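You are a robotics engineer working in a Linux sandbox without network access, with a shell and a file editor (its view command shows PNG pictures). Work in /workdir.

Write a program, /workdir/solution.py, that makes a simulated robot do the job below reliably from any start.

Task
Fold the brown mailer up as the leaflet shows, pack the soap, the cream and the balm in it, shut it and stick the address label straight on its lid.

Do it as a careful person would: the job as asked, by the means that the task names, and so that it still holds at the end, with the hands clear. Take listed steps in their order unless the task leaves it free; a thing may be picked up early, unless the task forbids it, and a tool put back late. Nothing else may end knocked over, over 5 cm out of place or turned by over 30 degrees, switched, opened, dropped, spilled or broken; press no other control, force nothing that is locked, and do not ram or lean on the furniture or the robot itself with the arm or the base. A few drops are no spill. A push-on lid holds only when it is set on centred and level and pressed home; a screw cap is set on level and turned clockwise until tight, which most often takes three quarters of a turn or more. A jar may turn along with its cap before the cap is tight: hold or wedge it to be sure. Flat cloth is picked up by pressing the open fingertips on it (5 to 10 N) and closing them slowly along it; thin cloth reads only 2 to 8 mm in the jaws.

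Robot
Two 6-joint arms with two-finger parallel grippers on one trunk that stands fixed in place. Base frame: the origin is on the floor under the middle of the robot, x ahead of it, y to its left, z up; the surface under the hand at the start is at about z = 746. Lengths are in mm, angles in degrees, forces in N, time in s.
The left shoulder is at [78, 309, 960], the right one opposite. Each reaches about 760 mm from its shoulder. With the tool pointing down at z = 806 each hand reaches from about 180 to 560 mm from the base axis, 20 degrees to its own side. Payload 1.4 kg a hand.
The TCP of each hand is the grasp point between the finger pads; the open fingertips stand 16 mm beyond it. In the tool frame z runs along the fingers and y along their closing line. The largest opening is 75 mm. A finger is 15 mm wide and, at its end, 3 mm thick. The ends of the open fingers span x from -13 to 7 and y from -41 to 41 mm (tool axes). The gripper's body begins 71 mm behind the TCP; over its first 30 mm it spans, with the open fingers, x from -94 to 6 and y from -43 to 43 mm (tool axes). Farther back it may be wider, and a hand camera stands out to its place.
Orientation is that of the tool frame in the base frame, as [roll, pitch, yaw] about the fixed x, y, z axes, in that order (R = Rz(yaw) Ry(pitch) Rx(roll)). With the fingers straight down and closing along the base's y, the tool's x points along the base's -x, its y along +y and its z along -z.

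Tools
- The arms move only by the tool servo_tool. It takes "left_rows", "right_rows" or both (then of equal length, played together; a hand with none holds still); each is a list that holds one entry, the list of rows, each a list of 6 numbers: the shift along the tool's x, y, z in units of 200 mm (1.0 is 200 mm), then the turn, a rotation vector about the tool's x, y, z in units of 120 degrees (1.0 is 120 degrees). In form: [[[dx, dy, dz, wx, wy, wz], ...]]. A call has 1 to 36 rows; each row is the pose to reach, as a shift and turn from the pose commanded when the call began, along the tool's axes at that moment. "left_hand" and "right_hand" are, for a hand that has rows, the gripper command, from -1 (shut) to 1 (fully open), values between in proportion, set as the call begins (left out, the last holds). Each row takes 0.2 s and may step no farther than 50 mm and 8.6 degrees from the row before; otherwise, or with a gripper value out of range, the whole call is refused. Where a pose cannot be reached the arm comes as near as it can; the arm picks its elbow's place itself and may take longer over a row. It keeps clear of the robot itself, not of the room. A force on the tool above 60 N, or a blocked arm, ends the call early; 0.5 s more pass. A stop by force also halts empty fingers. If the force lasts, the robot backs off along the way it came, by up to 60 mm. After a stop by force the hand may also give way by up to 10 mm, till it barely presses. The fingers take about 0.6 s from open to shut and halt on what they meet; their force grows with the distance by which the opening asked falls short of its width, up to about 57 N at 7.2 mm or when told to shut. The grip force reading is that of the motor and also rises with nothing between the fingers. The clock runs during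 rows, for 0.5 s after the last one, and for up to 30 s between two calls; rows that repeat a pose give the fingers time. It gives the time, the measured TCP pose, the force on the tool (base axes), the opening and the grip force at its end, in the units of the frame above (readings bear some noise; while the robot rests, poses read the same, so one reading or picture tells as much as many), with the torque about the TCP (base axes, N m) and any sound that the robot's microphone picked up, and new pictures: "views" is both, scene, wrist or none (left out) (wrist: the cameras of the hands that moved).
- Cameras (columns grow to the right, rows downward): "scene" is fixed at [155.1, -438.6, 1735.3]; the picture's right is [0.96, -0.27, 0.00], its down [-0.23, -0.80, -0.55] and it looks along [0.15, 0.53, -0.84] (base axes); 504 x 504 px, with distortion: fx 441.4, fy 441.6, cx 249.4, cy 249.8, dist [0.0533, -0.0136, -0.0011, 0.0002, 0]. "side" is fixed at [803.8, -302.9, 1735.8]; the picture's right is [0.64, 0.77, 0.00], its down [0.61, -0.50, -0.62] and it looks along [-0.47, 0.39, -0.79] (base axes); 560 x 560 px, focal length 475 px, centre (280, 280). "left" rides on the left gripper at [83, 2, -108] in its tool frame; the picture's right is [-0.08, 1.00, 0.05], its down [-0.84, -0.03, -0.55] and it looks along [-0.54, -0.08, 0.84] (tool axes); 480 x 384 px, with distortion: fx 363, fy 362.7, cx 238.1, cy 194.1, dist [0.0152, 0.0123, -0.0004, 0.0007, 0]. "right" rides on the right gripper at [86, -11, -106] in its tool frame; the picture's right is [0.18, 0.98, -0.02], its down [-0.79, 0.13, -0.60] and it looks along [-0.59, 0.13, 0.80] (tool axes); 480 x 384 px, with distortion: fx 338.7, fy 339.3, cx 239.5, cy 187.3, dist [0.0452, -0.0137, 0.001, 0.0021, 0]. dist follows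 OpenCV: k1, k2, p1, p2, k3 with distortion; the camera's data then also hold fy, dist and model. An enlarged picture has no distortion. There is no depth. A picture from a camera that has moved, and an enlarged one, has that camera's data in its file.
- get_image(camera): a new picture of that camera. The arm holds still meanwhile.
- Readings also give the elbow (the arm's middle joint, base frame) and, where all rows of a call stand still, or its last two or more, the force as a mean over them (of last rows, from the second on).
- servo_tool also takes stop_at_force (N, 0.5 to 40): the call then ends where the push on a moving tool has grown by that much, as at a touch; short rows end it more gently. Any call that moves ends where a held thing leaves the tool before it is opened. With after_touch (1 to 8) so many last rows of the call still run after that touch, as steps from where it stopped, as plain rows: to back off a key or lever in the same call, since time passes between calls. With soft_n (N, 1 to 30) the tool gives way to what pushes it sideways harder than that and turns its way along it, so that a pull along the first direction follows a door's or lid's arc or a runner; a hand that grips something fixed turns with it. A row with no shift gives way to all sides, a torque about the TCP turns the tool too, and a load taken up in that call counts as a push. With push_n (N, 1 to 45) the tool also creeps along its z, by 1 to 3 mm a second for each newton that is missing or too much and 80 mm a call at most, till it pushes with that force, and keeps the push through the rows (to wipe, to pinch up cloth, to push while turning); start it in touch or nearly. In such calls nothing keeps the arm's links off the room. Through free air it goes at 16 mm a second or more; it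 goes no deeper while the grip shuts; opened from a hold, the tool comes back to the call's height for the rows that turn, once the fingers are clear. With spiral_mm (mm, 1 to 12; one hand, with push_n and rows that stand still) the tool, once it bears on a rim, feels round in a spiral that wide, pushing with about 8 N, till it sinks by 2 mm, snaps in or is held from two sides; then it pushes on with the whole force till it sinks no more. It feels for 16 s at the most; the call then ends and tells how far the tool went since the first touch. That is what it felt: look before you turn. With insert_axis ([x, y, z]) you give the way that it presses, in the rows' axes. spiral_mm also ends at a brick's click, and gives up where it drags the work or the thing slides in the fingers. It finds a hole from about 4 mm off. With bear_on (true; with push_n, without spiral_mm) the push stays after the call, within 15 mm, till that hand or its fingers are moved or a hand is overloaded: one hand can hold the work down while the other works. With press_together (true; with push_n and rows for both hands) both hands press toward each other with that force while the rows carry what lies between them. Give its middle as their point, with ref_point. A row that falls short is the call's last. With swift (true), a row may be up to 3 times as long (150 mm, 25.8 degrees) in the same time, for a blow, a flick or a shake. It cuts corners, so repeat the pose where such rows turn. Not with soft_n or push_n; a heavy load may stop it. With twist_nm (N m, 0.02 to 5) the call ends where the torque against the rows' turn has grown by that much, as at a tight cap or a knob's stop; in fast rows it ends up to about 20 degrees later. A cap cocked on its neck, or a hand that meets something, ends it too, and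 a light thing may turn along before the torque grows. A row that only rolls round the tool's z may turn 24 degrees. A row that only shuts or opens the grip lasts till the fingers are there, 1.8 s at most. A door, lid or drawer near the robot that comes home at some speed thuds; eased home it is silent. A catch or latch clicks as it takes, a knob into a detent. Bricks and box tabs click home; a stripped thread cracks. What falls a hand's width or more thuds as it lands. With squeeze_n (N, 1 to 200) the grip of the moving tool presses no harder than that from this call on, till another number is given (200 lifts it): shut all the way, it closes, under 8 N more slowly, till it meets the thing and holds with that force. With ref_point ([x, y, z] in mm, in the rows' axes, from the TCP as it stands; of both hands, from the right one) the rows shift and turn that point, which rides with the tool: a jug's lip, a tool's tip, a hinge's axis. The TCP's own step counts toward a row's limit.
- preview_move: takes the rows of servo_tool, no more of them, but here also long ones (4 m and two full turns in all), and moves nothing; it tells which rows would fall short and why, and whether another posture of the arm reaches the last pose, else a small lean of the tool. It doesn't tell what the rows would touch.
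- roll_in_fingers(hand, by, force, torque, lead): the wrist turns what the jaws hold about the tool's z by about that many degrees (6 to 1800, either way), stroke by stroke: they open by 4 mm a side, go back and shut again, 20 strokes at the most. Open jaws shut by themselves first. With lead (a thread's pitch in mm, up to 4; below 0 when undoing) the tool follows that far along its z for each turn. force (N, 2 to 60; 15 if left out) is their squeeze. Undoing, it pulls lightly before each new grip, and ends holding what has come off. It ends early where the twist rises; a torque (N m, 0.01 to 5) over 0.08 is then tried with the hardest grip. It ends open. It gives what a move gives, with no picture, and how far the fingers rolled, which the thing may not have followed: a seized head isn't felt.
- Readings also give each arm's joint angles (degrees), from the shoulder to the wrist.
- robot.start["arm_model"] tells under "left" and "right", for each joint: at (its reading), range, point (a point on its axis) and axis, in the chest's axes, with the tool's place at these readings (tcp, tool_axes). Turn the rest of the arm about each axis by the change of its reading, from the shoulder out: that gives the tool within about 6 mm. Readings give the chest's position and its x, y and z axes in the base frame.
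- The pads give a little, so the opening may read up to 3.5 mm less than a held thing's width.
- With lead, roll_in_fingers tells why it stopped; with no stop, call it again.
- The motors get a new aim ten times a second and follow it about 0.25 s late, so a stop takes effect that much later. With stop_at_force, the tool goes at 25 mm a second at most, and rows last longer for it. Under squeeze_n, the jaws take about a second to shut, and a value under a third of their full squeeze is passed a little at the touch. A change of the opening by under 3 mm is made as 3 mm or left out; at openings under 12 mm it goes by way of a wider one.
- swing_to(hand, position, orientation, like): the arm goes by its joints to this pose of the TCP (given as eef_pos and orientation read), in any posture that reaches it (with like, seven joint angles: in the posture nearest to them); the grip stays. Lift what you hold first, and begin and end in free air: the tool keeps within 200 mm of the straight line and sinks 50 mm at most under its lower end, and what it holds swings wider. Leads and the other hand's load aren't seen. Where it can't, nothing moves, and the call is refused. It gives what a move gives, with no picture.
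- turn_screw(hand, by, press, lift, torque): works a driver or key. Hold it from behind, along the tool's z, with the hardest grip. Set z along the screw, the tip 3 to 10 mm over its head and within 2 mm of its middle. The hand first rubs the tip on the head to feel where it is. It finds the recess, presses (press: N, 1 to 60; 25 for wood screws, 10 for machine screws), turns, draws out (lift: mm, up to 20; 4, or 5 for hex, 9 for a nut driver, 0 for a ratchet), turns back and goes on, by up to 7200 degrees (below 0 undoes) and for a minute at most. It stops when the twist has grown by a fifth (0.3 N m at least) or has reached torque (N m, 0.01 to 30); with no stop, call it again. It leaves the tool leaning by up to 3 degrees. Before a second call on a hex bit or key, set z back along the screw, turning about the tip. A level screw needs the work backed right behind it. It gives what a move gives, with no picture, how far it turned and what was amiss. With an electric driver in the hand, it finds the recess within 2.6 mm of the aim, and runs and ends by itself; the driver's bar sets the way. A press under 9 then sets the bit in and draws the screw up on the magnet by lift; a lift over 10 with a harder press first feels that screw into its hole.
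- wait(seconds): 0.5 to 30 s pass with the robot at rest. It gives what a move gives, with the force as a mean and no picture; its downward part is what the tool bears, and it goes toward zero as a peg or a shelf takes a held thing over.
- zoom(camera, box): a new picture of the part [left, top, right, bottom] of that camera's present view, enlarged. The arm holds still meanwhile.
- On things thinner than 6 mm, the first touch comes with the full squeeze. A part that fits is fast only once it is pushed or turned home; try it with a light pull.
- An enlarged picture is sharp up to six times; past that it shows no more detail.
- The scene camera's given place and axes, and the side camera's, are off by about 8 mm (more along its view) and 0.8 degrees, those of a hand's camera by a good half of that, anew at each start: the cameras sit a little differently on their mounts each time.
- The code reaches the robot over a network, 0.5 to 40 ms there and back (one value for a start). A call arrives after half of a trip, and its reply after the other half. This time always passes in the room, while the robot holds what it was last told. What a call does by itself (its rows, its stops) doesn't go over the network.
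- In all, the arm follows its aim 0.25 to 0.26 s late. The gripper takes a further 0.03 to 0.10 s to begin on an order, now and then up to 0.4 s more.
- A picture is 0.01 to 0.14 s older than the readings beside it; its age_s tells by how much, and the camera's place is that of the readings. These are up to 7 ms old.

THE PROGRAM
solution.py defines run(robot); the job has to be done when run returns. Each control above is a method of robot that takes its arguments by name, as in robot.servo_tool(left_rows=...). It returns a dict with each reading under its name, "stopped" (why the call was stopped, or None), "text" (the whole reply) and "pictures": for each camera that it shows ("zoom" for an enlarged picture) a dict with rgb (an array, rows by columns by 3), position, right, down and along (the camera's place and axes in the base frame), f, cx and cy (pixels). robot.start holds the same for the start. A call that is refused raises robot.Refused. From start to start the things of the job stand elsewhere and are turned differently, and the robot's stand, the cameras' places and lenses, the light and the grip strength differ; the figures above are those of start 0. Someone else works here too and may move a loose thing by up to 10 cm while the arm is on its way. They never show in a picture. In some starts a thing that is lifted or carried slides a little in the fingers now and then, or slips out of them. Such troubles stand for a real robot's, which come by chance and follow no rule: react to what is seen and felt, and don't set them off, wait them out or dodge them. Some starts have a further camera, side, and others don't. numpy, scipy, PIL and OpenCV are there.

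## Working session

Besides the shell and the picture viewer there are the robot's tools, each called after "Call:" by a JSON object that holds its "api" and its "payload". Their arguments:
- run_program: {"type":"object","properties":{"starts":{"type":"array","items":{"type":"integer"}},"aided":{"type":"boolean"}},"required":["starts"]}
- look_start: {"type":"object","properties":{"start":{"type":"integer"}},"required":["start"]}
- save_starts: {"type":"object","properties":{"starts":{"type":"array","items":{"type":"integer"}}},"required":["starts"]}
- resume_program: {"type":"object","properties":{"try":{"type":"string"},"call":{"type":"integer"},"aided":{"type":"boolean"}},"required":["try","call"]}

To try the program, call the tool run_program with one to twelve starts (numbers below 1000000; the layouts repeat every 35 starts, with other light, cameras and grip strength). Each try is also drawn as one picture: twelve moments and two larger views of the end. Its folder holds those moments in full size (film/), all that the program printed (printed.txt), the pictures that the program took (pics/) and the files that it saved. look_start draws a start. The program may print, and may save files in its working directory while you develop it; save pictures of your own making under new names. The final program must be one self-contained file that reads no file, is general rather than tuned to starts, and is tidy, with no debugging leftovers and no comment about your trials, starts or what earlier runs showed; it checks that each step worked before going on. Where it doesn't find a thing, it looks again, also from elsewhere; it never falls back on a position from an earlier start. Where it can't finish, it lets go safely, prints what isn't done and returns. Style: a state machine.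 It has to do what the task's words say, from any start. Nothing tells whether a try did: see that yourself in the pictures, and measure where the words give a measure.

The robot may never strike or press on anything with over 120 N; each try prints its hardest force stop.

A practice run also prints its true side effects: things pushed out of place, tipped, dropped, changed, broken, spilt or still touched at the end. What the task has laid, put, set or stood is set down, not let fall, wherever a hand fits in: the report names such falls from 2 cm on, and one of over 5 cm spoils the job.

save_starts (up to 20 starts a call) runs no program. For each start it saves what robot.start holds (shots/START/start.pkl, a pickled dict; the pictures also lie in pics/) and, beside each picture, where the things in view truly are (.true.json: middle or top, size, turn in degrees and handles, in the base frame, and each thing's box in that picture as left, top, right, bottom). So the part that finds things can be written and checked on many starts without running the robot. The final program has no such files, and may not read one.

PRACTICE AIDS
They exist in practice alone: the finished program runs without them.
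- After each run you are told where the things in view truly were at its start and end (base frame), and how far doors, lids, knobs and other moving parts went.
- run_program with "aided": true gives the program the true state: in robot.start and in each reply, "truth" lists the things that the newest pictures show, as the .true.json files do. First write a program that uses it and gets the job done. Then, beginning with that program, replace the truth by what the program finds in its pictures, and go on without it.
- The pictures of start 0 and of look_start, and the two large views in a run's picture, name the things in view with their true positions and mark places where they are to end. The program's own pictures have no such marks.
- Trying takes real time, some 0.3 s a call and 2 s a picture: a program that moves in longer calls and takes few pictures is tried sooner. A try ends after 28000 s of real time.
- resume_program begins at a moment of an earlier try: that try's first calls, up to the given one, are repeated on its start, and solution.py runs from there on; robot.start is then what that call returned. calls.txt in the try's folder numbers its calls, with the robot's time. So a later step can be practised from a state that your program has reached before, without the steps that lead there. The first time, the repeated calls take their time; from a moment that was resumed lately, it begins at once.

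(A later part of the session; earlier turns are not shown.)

View /workdir/view/a.png

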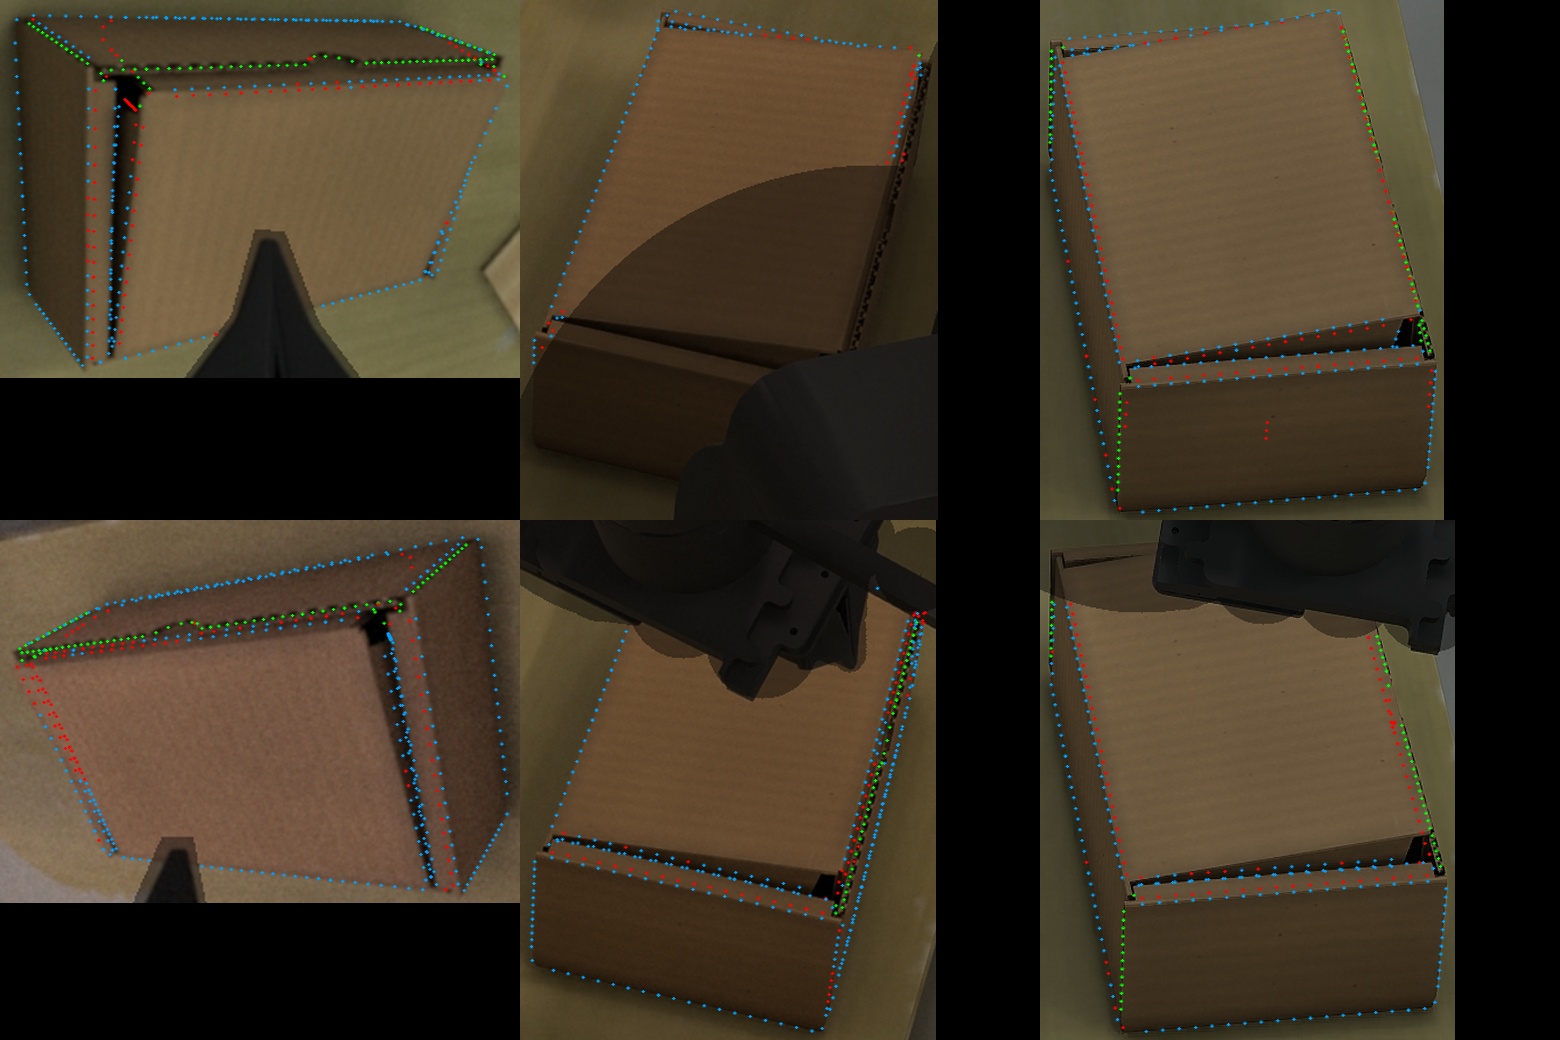

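```bash
cd /workdir && export OMP_NUM_THREADS=1; python3 - <<'E'
import sys; sys.path.insert(0,'/workdir/tools')
from ed import *
sub('g_sight',"""        doubts["bottom"] *=""","""        if self.angles["lid"] > 70:
            doubts.update({"left wing": 1, "right wing": 1})
        doubts["bottom"] *=""")
E
tools/bm part 089_start197/ck_550.pkl 22 60 | grep -i "fail\|error\|CHECK\|wall" | cut -c1-170; tools/bm part 089_start197/ck_593.pkl 22 80 | grep -v "swing\|glance\|TRUE $" | cut -c1-200; python3 tools/build.py exp/part.py runs/082_start190/ck_438.pkl
```

```text
[550 0s] == CHECKPOINT lid TRUE 
[598 61s] == CHECKPOINT peel TRUE 
[598 61s] wall 2 cpu 2 mem 197
[593 0s] hold right -127/33/180 0.26
[596 4s] plan left ['87/66/-90', '81/77/-90', '87/66/-90', '87/66/-90', '87/66/-90', '87/66/-90', '87/66/-90', '87/66/-90'] [0.  0.5 0.  0.  0.1 0.1 0.  0. ]
[601 21s] !! {'sound': 'click, click'}
[605 28s] !! {'sound': 'click, click'}
[611 34s] look [0. 0. 0.] 90%/3  lid 12(99)   0s
[611 34s] choose left (48,) [0.5]
[611 34s] search left 7 [ 12.  -13.1] [0 7]
[616 46s] !! {'sound': 'click, click'}
[621 51s] !! {'sound': 'click, click'}
[627 58s] look [0. 0. 0.] 90%/3     0s
[628 61s] choose right (35,) [0. 0.]
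[628 61s] choose left (66,) [0.8 0.3]
[628 61s] q[ 44  30 151 -75 133   7] margin 13 plate 47 table 20 mate 360 tuck -1 boxes [35, 456, 311, 296, 274, 281]
[644 83s] look [0. 0. 0.] 90%/3  tuck 102(99) Lwing 96(99)   0s
[645 87s] plan left ['83/55/162', '83/55/162'] [0.  0.5]
[650 93s] look [0. 0. 0.] 90%/3  lid 24(99) tuck 105(99) Lwing 96(99)   0s
[656 96s] look [0. 0. 0.] 90%/3  lid 48(99) tuck 111(99) Lwing 96(99)   0s
[674 118s] look [0. 0. 0.] 90%/3  lid 90(99) tuck 90(99)   0s
[674 118s] wall 7 cpu 7 mem 217
```

Call:
{"api": "resume_program", "payload": {"try": "082_start190", "call": 438, "aided": true}}

```text
start 190: the program ran to its end; ended at 966 s after 50 calls; force stops 0; side effects: none; picture: runs/091_start190/film.png
truly, at the start (base frame, mm): brown mailer middle [475.0, 45.0, 758.0], turned -72.0 degrees; soap middle [484.0, 372.0, 772.0], turned 83.0 degrees; brown mailer inside top [479.0, 46.0, 759.0], turned -72.0 degrees; cream middle [558.0, 443.0, 771.0], turned -29.0 degrees; balm middle [610.0, 507.0, 771.0], turned -12.0 degrees; address label middle [454.0, -439.0, 832.0], turned -91.0 degrees; brown mailer front wall middle [392.0, 18.0, 758.0], turned to 0.0 degrees (shut 90.0, open 0.0); brown mailer right front ear middle [429.0, -96.0, 758.0], turned to -0.0 degrees (shut 90.0, open 0.0); brown mailer left front ear middle [356.0, 133.0, 758.0], turned to -0.0 degrees (shut 90.0, open 0.0); brown mailer right outer wall middle [515.0, -79.0, 758.0], turned to -0.0 degrees (shut 90.0, open 0.0); brown mailer right wall top middle [526.0, -112.0, 758.0], turned to 0.0 degrees (shut 90.0, open 0.0); brown mailer left outer wall middle [436.0, 169.0, 758.0], turned to -0.0 degrees (shut 90.0, open 0.0);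 brown mailer right inner wall middle [536.0, -145.0, 758.0], turned to 0.0 degrees (shut 90.0, open 0.0); brown mailer left wall top middle [425.0, 202.0, 758.0], turned to 0.0 degrees (shut 90.0, open 0.0); brown mailer back wall middle [559.0, 72.0, 758.0], turned to -0.0 degrees (shut 90.0, open 0.0); brown mailer left inner wall middle [415.0, 235.0, 758.0], turned to 0.0 degrees (shut 90.0, open 0.0)
truly, at the end (base frame, mm): brown mailer middle [404.0, 44.0, 758.0], turned -90.0 degrees; soap middle [400.0, 41.0, 787.0], turned -90.0 degrees; address label middle [454.0, -439.0, 832.0], turned -91.0 degrees; brown mailer right wall top middle [404.0, -51.0, 821.0], turned to 81.4 degrees (shut 90.0, open 0.0); brown mailer right front ear middle [372.0, -51.0, 788.0], turned to 89.5 degrees (shut 90.0, open 0.0); brown mailer right lid wing middle [405.0, -43.0, 795.0], turned to 91.1 degrees (shut 90.0, open 0.0); brown mailer right inner wall middle [404.0, -47.0, 791.0], turned to 97.8 degrees (shut 90.0, open 0.0); brown mailer right outer wall middle [404.0, -55.0, 790.0], turned to 89.6 degrees (shut 90.0, open 0.0); brown mailer lid middle [404.0, 44.0, 819.0], turned to 91.5 degrees (shut 90.0, open 0.0); brown mailer front wall middle [347.0, 44.0, 789.0], turned to 89.4 degrees (shut 90.0, open 0.0); brown mailer tuck flap middle [350.0, 44.0, 788.0], turned to 88.1 degrees (shut 90.0, open 0.0); brown mailer back wall middle [460.0, 44.0, 790.0], turned to 90.9 degrees (shut 90.0, open 0.0); brown mailer left wall top middle [403.0, 139.0, 821.0], turned to 81.4 degrees (shut 90.0, open 0.0); brown mailer left lid wing middle [405.0, 130.0, 795.0], turned to 91.4 degrees (shut 90.0, open 0.0); brown mailer left inner wall middle [403.0, 135.0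, 791.0], turned to 97.9 degrees (shut 90.0, open 0.0); brown mailer left outer wall middle [403.0, 143.0, 790.0], turned to 89.6 degrees (shut 90.0, open 0.0)
truly, parts that move: brown mailer front wall turns from 90 (shut) to 0 (open) degrees: 0 at the start, 0 to 90.5 on the way, 89.4 at the end; brown mailer right front ear turns from 90 (shut) to 0 (open) degrees: -0 at the start, -0 to 89.5 on the way, 89.5 at the end; brown mailer left front ear turns from 90 (shut) to 0 (open) degrees: -0 at the start, -0 to 89.7 on the way, 89.7 at the end; brown mailer right outer wall turns from 90 (shut) to 0 (open) degrees: -0 at the start, -0 to 89.6 on the way, 89.6 at the end; brown mailer right wall top turns from 90 (shut) to 0 (open) degrees: 0 at the start, 0 to 81.4 on the way, 81.4 at the end; brown mailer left outer wall turns from 90 (shut) to 0 (open) degrees: -0 at the start, -0 to 89.6 on the way, 89.6 at the end; brown mailer right inner wall turns from 90 (shut) to 0 (open) degrees: 0 at the start, 0 to 97.9 on the way, 97.8 at the end; brown mailer left wall top turns from 90 (shut) to 0 (open) degrees: 0 at the start, 0 to 81.4 on the way, 81.4 at the end
```

```bash
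cd /workdir; tools/nn 091_start190 'CHECKPOINT lid' 60 170
```

```text
438 == lid 
441 wing gripped l at [17.7 86.7 106.1] err [0. 1. -0.8] F [-1. 0.5 -0.1] w 2.1 Linner=98 Llid wing=91 Louter=90 Ltop=81 Rlid wing=91 Rtop=81 back=91 box[403, 41, 758] ya
444 swing 52 2 extra [0. 0. 0.] lag [-0.8 -1.7 2.3] box -0.2 w 61.7 Llid wing=98 box[401, 43, 758] yaw-1 tuck flap=54
445 swing 64 2 extra [-0.1 -0.2 0.2] lag [-0.3 -0.2 1.5] box -0.1 w 61.6 box[400, 43, 758] yaw-2 tuck flap=67
446 swing 77 2 extra [-0.1 -0.2 0.4] lag [0.3 -0. -1.] box -0.1 w 61.6 tuck flap=81
447 swing 88 2 extra [-0.1 -0.2 0.3] lag [0.8 0.9 -1.4] box -0.1 w 57.7 tuck flap=92
448 swing 97 2 extra [0. -0.1 0.1] lag [2.2 1.6 -3.9] box -0.1 w 51.7 tuck flap=102
449 swing 104 2 extra [0.2 0.1 -0.2] lag [2.5 0.1 -2.1] box 0.1 w 44.8 box[400, 44, 758] yaw-2 tuck flap=110
450 swing 106 2 extra [0.5 0.1 -0.5] lag [3.3 0.2 -1.3] box 0.1 w 44.8 tuck flap=113
452 wing free l at [-30. 77.1 117.2] err [0.9 -0.7 0.1] F [3. -1.3 -3.5] w 26.0 Llid wing=92 box[404, 43, 758] yaw-2 lid=4 tuck flap=111
455 look [1.7 1.5 -1.9] 76%/3 tuck 110(70) 1s
455 glance False Rinner=98 lid=4 tuck flap=111
458 swing 104 8 extra [0.8 0.1 -0.6] lag [2.1 2. 3.6] box 0.5 w 44.8 box[406, 44, 758] yaw-2 lid=6
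459 swing 104 16 extra [1. 0.3 -0.2] lag [-2.3 -0.3 6.4] box -0.9 w 44.9 box[404, 44, 758] yaw-2 lid=9
460 swing 105 24 extra [0.8 0.3 0.4] lag [-3.3 -1.9 8.9] box -1.1 w 44.9 box[402, 46, 758] yaw-2 lid=14
463 look [-2.1 3.1 -0.7] 60%/3 UNSOUND lid 15(31) tuck 113(1) 2s
463 glance True lid=14 tuck flap=112
464 swing 107 32 extra [0.5 0.1 1.3] lag [-2.3 -1.9 6.2] box -1.1 w 44.9 lid=24
465 swing 109 40 extra [0.2 -0.1 1.9] lag [-1. -2.9 2.2] box -1.1 w 45.2 box[403, 47, 758] yaw-2 lid=36 tuck flap=114
466 swing 111 48 extra [0.1 -0.4 2.2] lag [-0.5 -1.5 0.7] box -1.7 w 45.2 box[404, 46, 758] yaw-2 lid=46
469 look [-0. 3.9 -0.8] 70%/3 lid 46(42) tuck 114(16) 1s
469 glance False lid=46 tuck flap=113
470 !! {'stopped': 'stopped in row 1 (right hand): the held thing left the tool; the commanded pose is now the measured one'}
471 swing 112 55 extra [0.1 -0.6 2.2] lag [1. 3. -3.4] box 2.7 w 44.9 box[409, 43, 758] yaw-2 lid=59 tuck flap=104
472 swing 112 62 extra [0.2 -0.2 1.9] lag [1.2 7.2 -14.2] box 2.1 w 44.8 box[408, 40, 758] yaw-1 lid=72 tuck flap=103
473 swing 111 68 extra [0.3 0.5 0.5] lag [-0.6 4.7 -5.7] box 2.8 w 44.8 box[409, 43, 758] yaw0
474 swing 100 70 extra [0.1 0.4 -0.] lag [3.1 5.5 -2.] box 1.0 w 44.8 Router=90 box[408, 42, 758] yaw0
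475 swing 100 73 extra [0.2 0.4 -0.1] lag [0.7 3. -4.3] box 0.4 w 44.8 box[404, 43, 758] yaw0 lid=75 tuck flap=101
476 swing 100 79 extra [0.1 0.3 -0.2] lag [-0.6 3.5 -5.7] box 0.3 w 44.8 box[402, 43, 758] yaw0 lid=83 tuck flap=96
477 swing 100 86 extra [0. 0.2 -0.3] lag [1.8 2.6 -2.9] box 0.3 w 61.7 box[403, 43, 758] yaw0 lid=88 tuck flap=92
478 pressed r at [-53. -2.5 61.7] err [3.2 -2.5 -1.9] F [-0.8 -0.7 7.2] w 65.8 box[403, 44, 758] yaw0 lid=91 tuck flap=88
478 lid=91 tuck flap=88
479 pressed r at [-51.7 -2.1 57.7] err [4.5 -2.1 -2.] F [-0.9 -1.6 12.6] w 65.9 box[404, 44, 758] yaw0
479 lid=92 tuck flap=88
483 off r at [-56.7 -5.3 122.4] err [-0.5 -5.3 -7.3] F [0.9 2. -2.] w 65.8 Lfront ear=90
483 lid=92 tuck flap=88
488 look [-1.1 1.4 2.] 79%/3 lid 91(74) tuck 84(12) 2s
488 == peel Rfront ear=90
488 wall 157 cpu 8 mem 411
```

```bash
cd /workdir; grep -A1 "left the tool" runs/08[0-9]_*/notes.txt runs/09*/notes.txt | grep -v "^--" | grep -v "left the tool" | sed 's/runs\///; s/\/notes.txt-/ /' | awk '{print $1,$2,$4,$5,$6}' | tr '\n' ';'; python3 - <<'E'
import sys; sys.path.insert(0,'/workdir/tools')
from logs import load
for e in load('091_start190'):
    if 464<=e['n']<=473 and e['tool']=='servo_tool':
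        r=e['reply']; print(e['n'],r['clock'],r['right_grip_width'],r['right_grip_force'],r['right_contact_force'],r['left_contact_force'],[ (t['name'][13:],t['now']) for t in r.get('truth',[]) if t['name'] in('brown mailer lid','brown mailer tuck flap')],[t['centre'] for t in r['truth'] if t['name']=='brown mailer'])
E
```

```text
080_start180 [501 swing 100 76;080_start182 [276 shut r at;082_start185 [509 swing 100 76;086_start189 [219 front l at;087_start188 [482 swing 100 71;089_start201 [290 shut r at;089_start201 [519 pressed r at;089_start201 [525 off r at;089_start201 [629 sought [229.3 -8.1];089_start206 [258 shut l at;090_start190 [472 swing 116 68;091_start190 [471 swing 112 55;464 924.6 44.9 1.2 [-1.0, -1.2, 4.4] [-1.3, 0.0, -0.6] [('tuck flap', 113.6), ('lid', 24.5)] [[402.0, 46.0, 758.0]]
465 925.8 45.2 3.2 [1.7, 0.2, 4.3] [-3.3, 0.5, 0.0] [('tuck flap', 114.5), ('lid', 35.8)] [[403.0, 47.0, 758.0]]
466 927.0 45.2 2.5 [0.2, 1.0, 4.3] [3.0, -0.4, -1.2] [('tuck flap', 113.4), ('lid', 46.0)] [[404.0, 46.0, 758.0]]
470 929.1 44.9 1.4 [-0.3, 0.2, 1.6] [-3.3, -0.2, 0.6] [('tuck flap', 111.9), ('lid', 46.6)] [[405.0, 50.0, 758.0]]
471 930.3 44.9 1.8 [-2.3, -0.4, 6.2] [4.3, -0.8, 0.2] [('tuck flap', 104.5), ('lid', 58.8)] [[409.0, 43.0, 758.0]]
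472 931.5 44.8 0.3 [-0.7, 0.2, 2.3] [2.9, 0.4, -1.4] [('tuck flap', 102.9), ('lid', 72.5)] [[408.0, 40.0, 758.0]]
473 932.6 44.8 0.1 [-2.0, -0.4, 1.1] [-0.8, 0.5, 0.1] [('tuck flap', 102.5), ('lid', 73.7)] [[409.0, 43.0, 758.0]]
```

```bash
cd /workdir && export OMP_NUM_THREADS=1; grep -n "def behind" -A8 src/h_walls.py; python3 - <<'E'
import sys; sys.path.insert(0,'/workdir/tools')
from ed import *
between('k_lid','    def brace','    def raise_lid','''    def brace(self, hand):
        """Set a fingertip against the foot of the back wall, as a stop for the light box. Gives its way out."""
        self.park(hand)
        clear, touch = self.plan(hand, [self.behind("back", (DEPTH + up, SIGN[hand] * v), {}, off)
                                        for up, v, off in ((28, 30, 12), (9, 0, 0))])
        self.go(hand, clear, 0, [touch], 40)
        return clear

    def plant(self, hand, shift):
        """Move the fingertip that stops the box, and press it on the table so that it no longer gives way."""
        pose = self.arms[hand].goal
        low = Stop(apply(pose, TIP) * vec(1, 1, 0) + shift, EZ, self.angles).poses(pose[None, :3, :3])[0]
        self.shove(hand, [shifted(pose, shift), low, low, low], [-force * EZ for force in (0, 2, 8, 15)], 25)
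        self.holds[hand] = "face"
        st(self, "planted", hand)  # TRACE

''')
between('k_lid','        def swing(','        def curl(','''        def swing(pose, tuck, lid, on_tuck, opening):
            self.angles.update(tuck=tuck, lid=lid)
            axes = self.panel("lid")[:3, :3]
            crease = np.interp(lid, (0, 24, 40, 55, 70), (90, 330, 320, 220, 150))
            on_face = (crease - on_tuck * (44 + 108 * math.cos(math.radians(tuck)))) / 80 * (lid > ajar)
            pose, push = shifted(pose, axes @ nudge), on_tuck * self.panel("tuck")[:3, 2] + axes @ (on_face * EZ + extra)
            self.shove(hand, [pose] * 2, [push] * 2, 40, opening)
            lag = (apply(pose, TIP) - arm.tip) @ axes
            note(f"swing {tuck:.0f} {lid:.0f} extra {extra} lag {lag} nudge {nudge[0]:.1f} w {arm.opening}", tr())  # TRACE
            extra[:] = np.clip(extra * (1, 1, 0.8) + 0.1 * lag, -3, 3)

''')
sub('k_lid','''            clear, origin = self.brace(mate), self.place
''','''            clear = self.brace(mate)
''')
sub('k_lid','''            origin, self.holds[hand] = self.place, "corner"
''','''            self.holds[hand] = "corner"
''')
sub('k_lid','self.place = origin = (self.glance','self.place = (self.glance')
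sub('k_lid','''                if lid in (24, 48):
                    check_curl(tuck, lid)
''','''                if lid == 32:
                    before, self.place = self.place, (self.glance(hand, {"tuck": tuck, "lid": lid - 4}) or self).place
                    self.plant(mate, gap(before, self.place)[0] * before[:3, 0])
                elif lid == 48:
                    check_curl(tuck, lid)
''')
sub('k_lid','mate, arm, ahead = other(hand), self.arms[hand], self.place[:3, 0]','mate, arm = other(hand), self.arms[hand]')
sub('k_lid','''        self.rig.line(mate, [clear])
        self.rig.call("wait", seconds=15)''','''        self.release(mate)
        self.rig.line(mate, [clear])
        self.rig.call("wait", seconds=15)''')
sub('k_lid','self.angles["lid"] = 12','self.angles["lid"] = -8')
E
grep -n "^def gap" -A5 src/a_kin.py; tools/bm part 089_start197/ck_550.pkl 22 60 | grep -i "fail\|error\|CHECK\|wall\|plan" | cut -c1-170; tools/bm part 089_start197/ck_593.pkl 22 80 | grep -v "swing\|glance\|TRUE $\|click" | cut -c1-200; cat src/m_label.py
```

```text
96:    def behind(self, panel, point, changes, off=0.0):
97-        """A stop on the outer face of a panel, in the shape that the mailer has after these changes."""
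98-        angles = self.shape(changes)
99-        place, normal = self.face(panel, (*point, -off), angles)
100-        return Stop(place, -normal, angles)
101-
102-    def raise_back(self):
103-        """Prop the lid on the left fingers, press the bottom down and swing the back wall upright."""
104-        if "right" not in self.holds:
82:def gap(a, b):
83-    """Shift (mm) and turn (degrees), in base axes, that lead from pose a to pose b."""
84-    return np.r_[b[:3, 3] - a[:3, 3], logrot(b[:3, :3] @ a[:3, :3].T)]
85-
86-
87-def nudge(t, d):
[550 0s] == CHECKPOINT lid TRUE 
[568 29s] plan left ['87/66/180', '74/66/162'] [0.1 0.5]
[601 65s] == CHECKPOINT peel TRUE 
[601 65s] wall 2 cpu 2 mem 196
[593 0s] hold right -127/33/180 0.26
[596 4s] plan left ['87/66/-90', '81/77/-90', '87/66/-90', '87/66/-90', '87/66/-90', '87/66/-90', '87/66/-90', '87/66/-90'] [0.  0.5 0.  0.  0.1 0.1 0.  0. ]
[610 34s] look [0. 0. 0.] 90%/3  lid -8(99)   0s
[610 34s] choose left (48,) [0.4]
[626 54s] look [0. 0. 0.] 90%/3     0s
[627 56s] choose right (50,) [0. 0.]
[627 56s] choose left (80,) [0. 0.]
[643 78s] look [0. 0. 0.] 90%/3  tuck 102(99) Lwing 96(99)   0s
[644 81s] plan left ['83/55/180', '83/55/180'] [0.2 0.7]
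[653 92s] look [0. 0. 0.] 90%/3  lid 28(99) tuck 107(99) Lwing 96(99)   0s
[659 96s] look [0. 0. 0.] 90%/3  lid 48(99) tuck 111(99) Lwing 96(99)   0s
[679 119s] look [0. 0. 0.] 90%/3  lid 90(99) tuck 90(99)   0s
[679 119s] wall 4 cpu 4 mem 217
from k_lid import *  # DEV


# ---------------------------------------------------------------- the label

DROOP = 14.0


class Labeller(Closer):

    def at_feeder(self, way, lean, tilt, opening, out, up):
        """Tool pose with the lower fingertip so far beyond and above the label's free end."""
        return fork(self.label.place @ placed(-self.label.half[0], 0, 90), way, opening, tilt, lean, out, up)

    def at_lid(self, way, lean, tilt, out, up, opening=0.0, place=None):
        """Tool pose with the lower fingertip so far before and above the place of the label's far end."""
        place = self.place if place is None else place
        return fork(place @ placed(self.label.half[0], 0, 90, HEIGHT + 2), way, opening, tilt, lean, out, up)

    def plan_label(self):
        """A grip that is within reach at the feeder and over the lid, and the turn of the box that it takes."""
        grips = [(w, b) for w in (1, -1) for b in range(-50, 51, 10)]
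        tilts, turns = np.arange(40, 71, 5), (0, 15, 30, 45)

        def best_tilt(*stages):
            strain = np.max([self.strain("right", [at(*g, t) for g in grips for t in tilts], self.angles, 28, PANELS, False)
                             for at in stages], 0).reshape(len(grips), -1)
            cost = strain ** 2 + 5 * (strain > 0.9) + np.abs(tilts - 60) / 40
            return cost.min(1), tilts[cost.argmin(1)]

        take, take_tilts = best_tilt(*(lambda *g, k=k: self.at_feeder(*g, 28, *k) for k in ((12, -8), (-45, 90))))
        lays = [best_tilt(*(lambda *g, k=k: self.at_lid(*g, *k, 0, self.place @ placed(0, 0, turn))
                            for k in ((75, 90), (97, 18), (124, 20)))) for turn in turns]
        cost = np.array([take + lay + 2.5 * (turn > 0) + turn / 100 for (lay, _), turn in zip(lays, turns)])
        i, j = np.unravel_index(cost.argmin(), cost.shape)
        note("label plan", grips[j], take_tilts[j], lays[i][1][j], turns[i], cost.min())  # TRACE
        if cost.min() > 8:
            raise Failure("the label is out of the right hand's reach")
        return grips[j], take_tilts[j], lays[i][1][j], turns[i]

    def take_label(self, grip, tilt, lay_tilt):
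        """Lift the free end on the lower finger, pinch it and peel the label off."""
        hand, opening = "right", np.interp(tilt, (40, 55), (32, 28))
        low = abs(grip[1]) / 25 - opening * math.sin(math.radians(tilt)) / 2
        # The free end does not give way to a push from above, so the fingertips go down clear of it.
        above, *under = (self.at_feeder(*grip, tilt, opening, *k) for k in ((13, 22), (13, low), (12, low), (-8, low), (-9, 3)))
        self.go(hand, above, opening, under, 40)
        self.rig.grip(hand, 0, 4)
        st(self, "label pinched", hand)  # TRACE
        del self.obstacles["label"]
        tip = vec(-9, 3) + polar(opening / 2, 180 - tilt)
        peeled = [self.at_feeder(*grip, tilt, 0, *(tip + k)) for k in ((-29, 71), (-35, 110))]
        length = 2 * self.label.half[0] + tip[0] + 0.2 * tip[1]
        self.burdens[hand] = Burden([peeled[-1], self.at_feeder(*grip, tilt, 0, *tip)], (grip, lay_tilt, length))
        self.rig.line(hand, peeled, 40)

    def slip_of_label(self, sheet):
        """The move of the right hand, in its own axes, that brings the label it holds to the place sheet."""
        pose, normal = self.arms["right"].pose, sheet[:3, 2]
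        spots = [(corners(Block(sheet, LABEL)), normal + way, 280) for way in (0.5 * EY + EZ, EY + 2 * EZ)]
        for view in self.views("left", spots):
            label = fit_label(view, self.arms["left"].tint, sheet)
            off = label and inv(sheet) @ label.place
            note("held label", label and (off[:3, 3], heading_of(off)))  # TRACE
            if label and np.linalg.norm(off[:3, 3]) < 50:
                slip = placed(*off[:2, 3], heading_of(off))
                slipped = steps_between(np.eye(4), slip, 7, 3) > 1
                return inv(pose) @ sheet @ inv(sheet @ slip) @ pose if slipped else np.eye(4)
        if self.arms["right"].opening < 0.05:
            del self.burdens["right"]
            raise Failure("the label is neither seen nor felt in the fingers")
        return np.eye(4)

    def on_top(self, u, v):
        return self.behind("lid", (LID_AT + DEPTH - u, v), {})

    def stick_label(self):
        """Set the far end on the lid's back edge and lower the rest; the left hand pins it while the right one lets go."""
        arm = self.arms["right"]
        grip, tilt, length = self.burdens["right"].grip
        slope = 90 - tilt + DROOP * math.cos(math.radians(100 - tilt))
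        touch = polar(length, slope) + (1, 0)
        above = self.at_lid(*grip, tilt, *(touch + (0, 40)))
        sheet = self.place @ frame(rot(EY, slope), (LABEL[0], 0, HEIGHT + 42)) @ frame(p=-LABEL * EX)
        self.park("left")
        arm.load = [(*p, 14) for p in apply(inv(above) @ sheet, [(u, v, 0) for u in (-52, 0, 52) for v in (-32, 0, 32)])]
        self.go("right", above)
        arm.load = []
        st(self, "over lid", "right"); note(lab())  # TRACE
        slip = self.slip_of_label(sheet)

        def at(out, up, opening=0.0):
            return self.at_lid(*grip, tilt, out, up, opening) @ slip

        self.park("left")
        self.rig.line("right", [at(*(touch + (0, up))) for up in (40, 8, -6)], 25)
        st(self, "touched", "right"); note(lab())  # TRACE
        self.rig.line("right", [at(length - 9, 34), at(length - 3, 18)], 30)
        st(self, "laid", "right"); note(lab())  # TRACE
        del self.burdens["right"]
        pin, = self.plan("left", [self.on_top(44, 14)], lambda t: 2 * t[:, 2, 2] + t[:, 0, 0] / 2)
        self.go("left", shifted(pin, 20 * EZ), 0, [pin], 40)
        self.rig.press("left", -7 * EZ)
        self.rig.play({"right": [at(length - 3, 17, opening) for opening in (8, 20, 20)]}, {"right": 20})
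        self.rig.line("right", [at(length + out, 14, 20) for out in (10, 28)], 25)
        st(self, "released", "right"); note(lab())  # TRACE
        self.lift_off("left")
        for hand in HANDS:
            self.park(hand)

    def rub_label(self):
        """Press the label on with both left fingertips, from one end to the other."""
        opening = 46
        self.park("right")
        turns = np.array([leaning(h, t, s) for h in range(0, 181, 30) for t in range(0, 36, 7) for s in (0, 160, 180, 200)])
        poses = self.plan("left", [self.on_top(u, 0) for u in np.linspace(48, -48, 8)], opening=opening, turns=turns)
        self.go("left", shifted(poses[0], 25 * EZ), opening)
        for pose in poses:
            self.shove("left", [shifted(self.arms["left"].goal, 5 * EZ), shifted(pose, 7 * EZ)] + [pose] * 3,
                       [-k * EZ for k in (0, 0, 0, 5, 9)], 50)
        self.lift_off("left")
        self.park("left")

    def label_on_lid(self):
        """How far the label lies from the lid's middle, or None if it does not show there."""
        top = self.place @ frame(p=(0, 0, HEIGHT + 2))
        for view in self.views("right", self.around(Block(top, LABEL), 260)):
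            label = fit_label(view, self.arms["right"].tint, top)
            if label:
                off = gap(top, label.place)
                note("label seen", off, lab())  # TRACE
                if np.hypot(*off[:2]) < WIDTH:
                    return np.r_[off[:5], wrap(off[5], 180)]
        return None
```

```bash
cd /workdir && ls && wc -l src/*.py
```

```text
exp
pics
runs
shots
solution.py
src
src_064
src_072
src_079
src_080
src_082
src_088
src_089
start0
tools
view
   164 src/a_kin.py
   313 src/b_card.py
   265 src/b_fit.py
   357 src/c_rig.py
   140 src/d_plan.py
   193 src/e_survey.py
   240 src/f_moves.py
   320 src/g_sight.py
   206 src/h_walls.py
   181 src/i_sides.py
    87 src/j_pack.py
   237 src/k_lid.py
   134 src/m_label.py
   340 src/n_job.py
   156 src/z_dev.py
  3333 total
```

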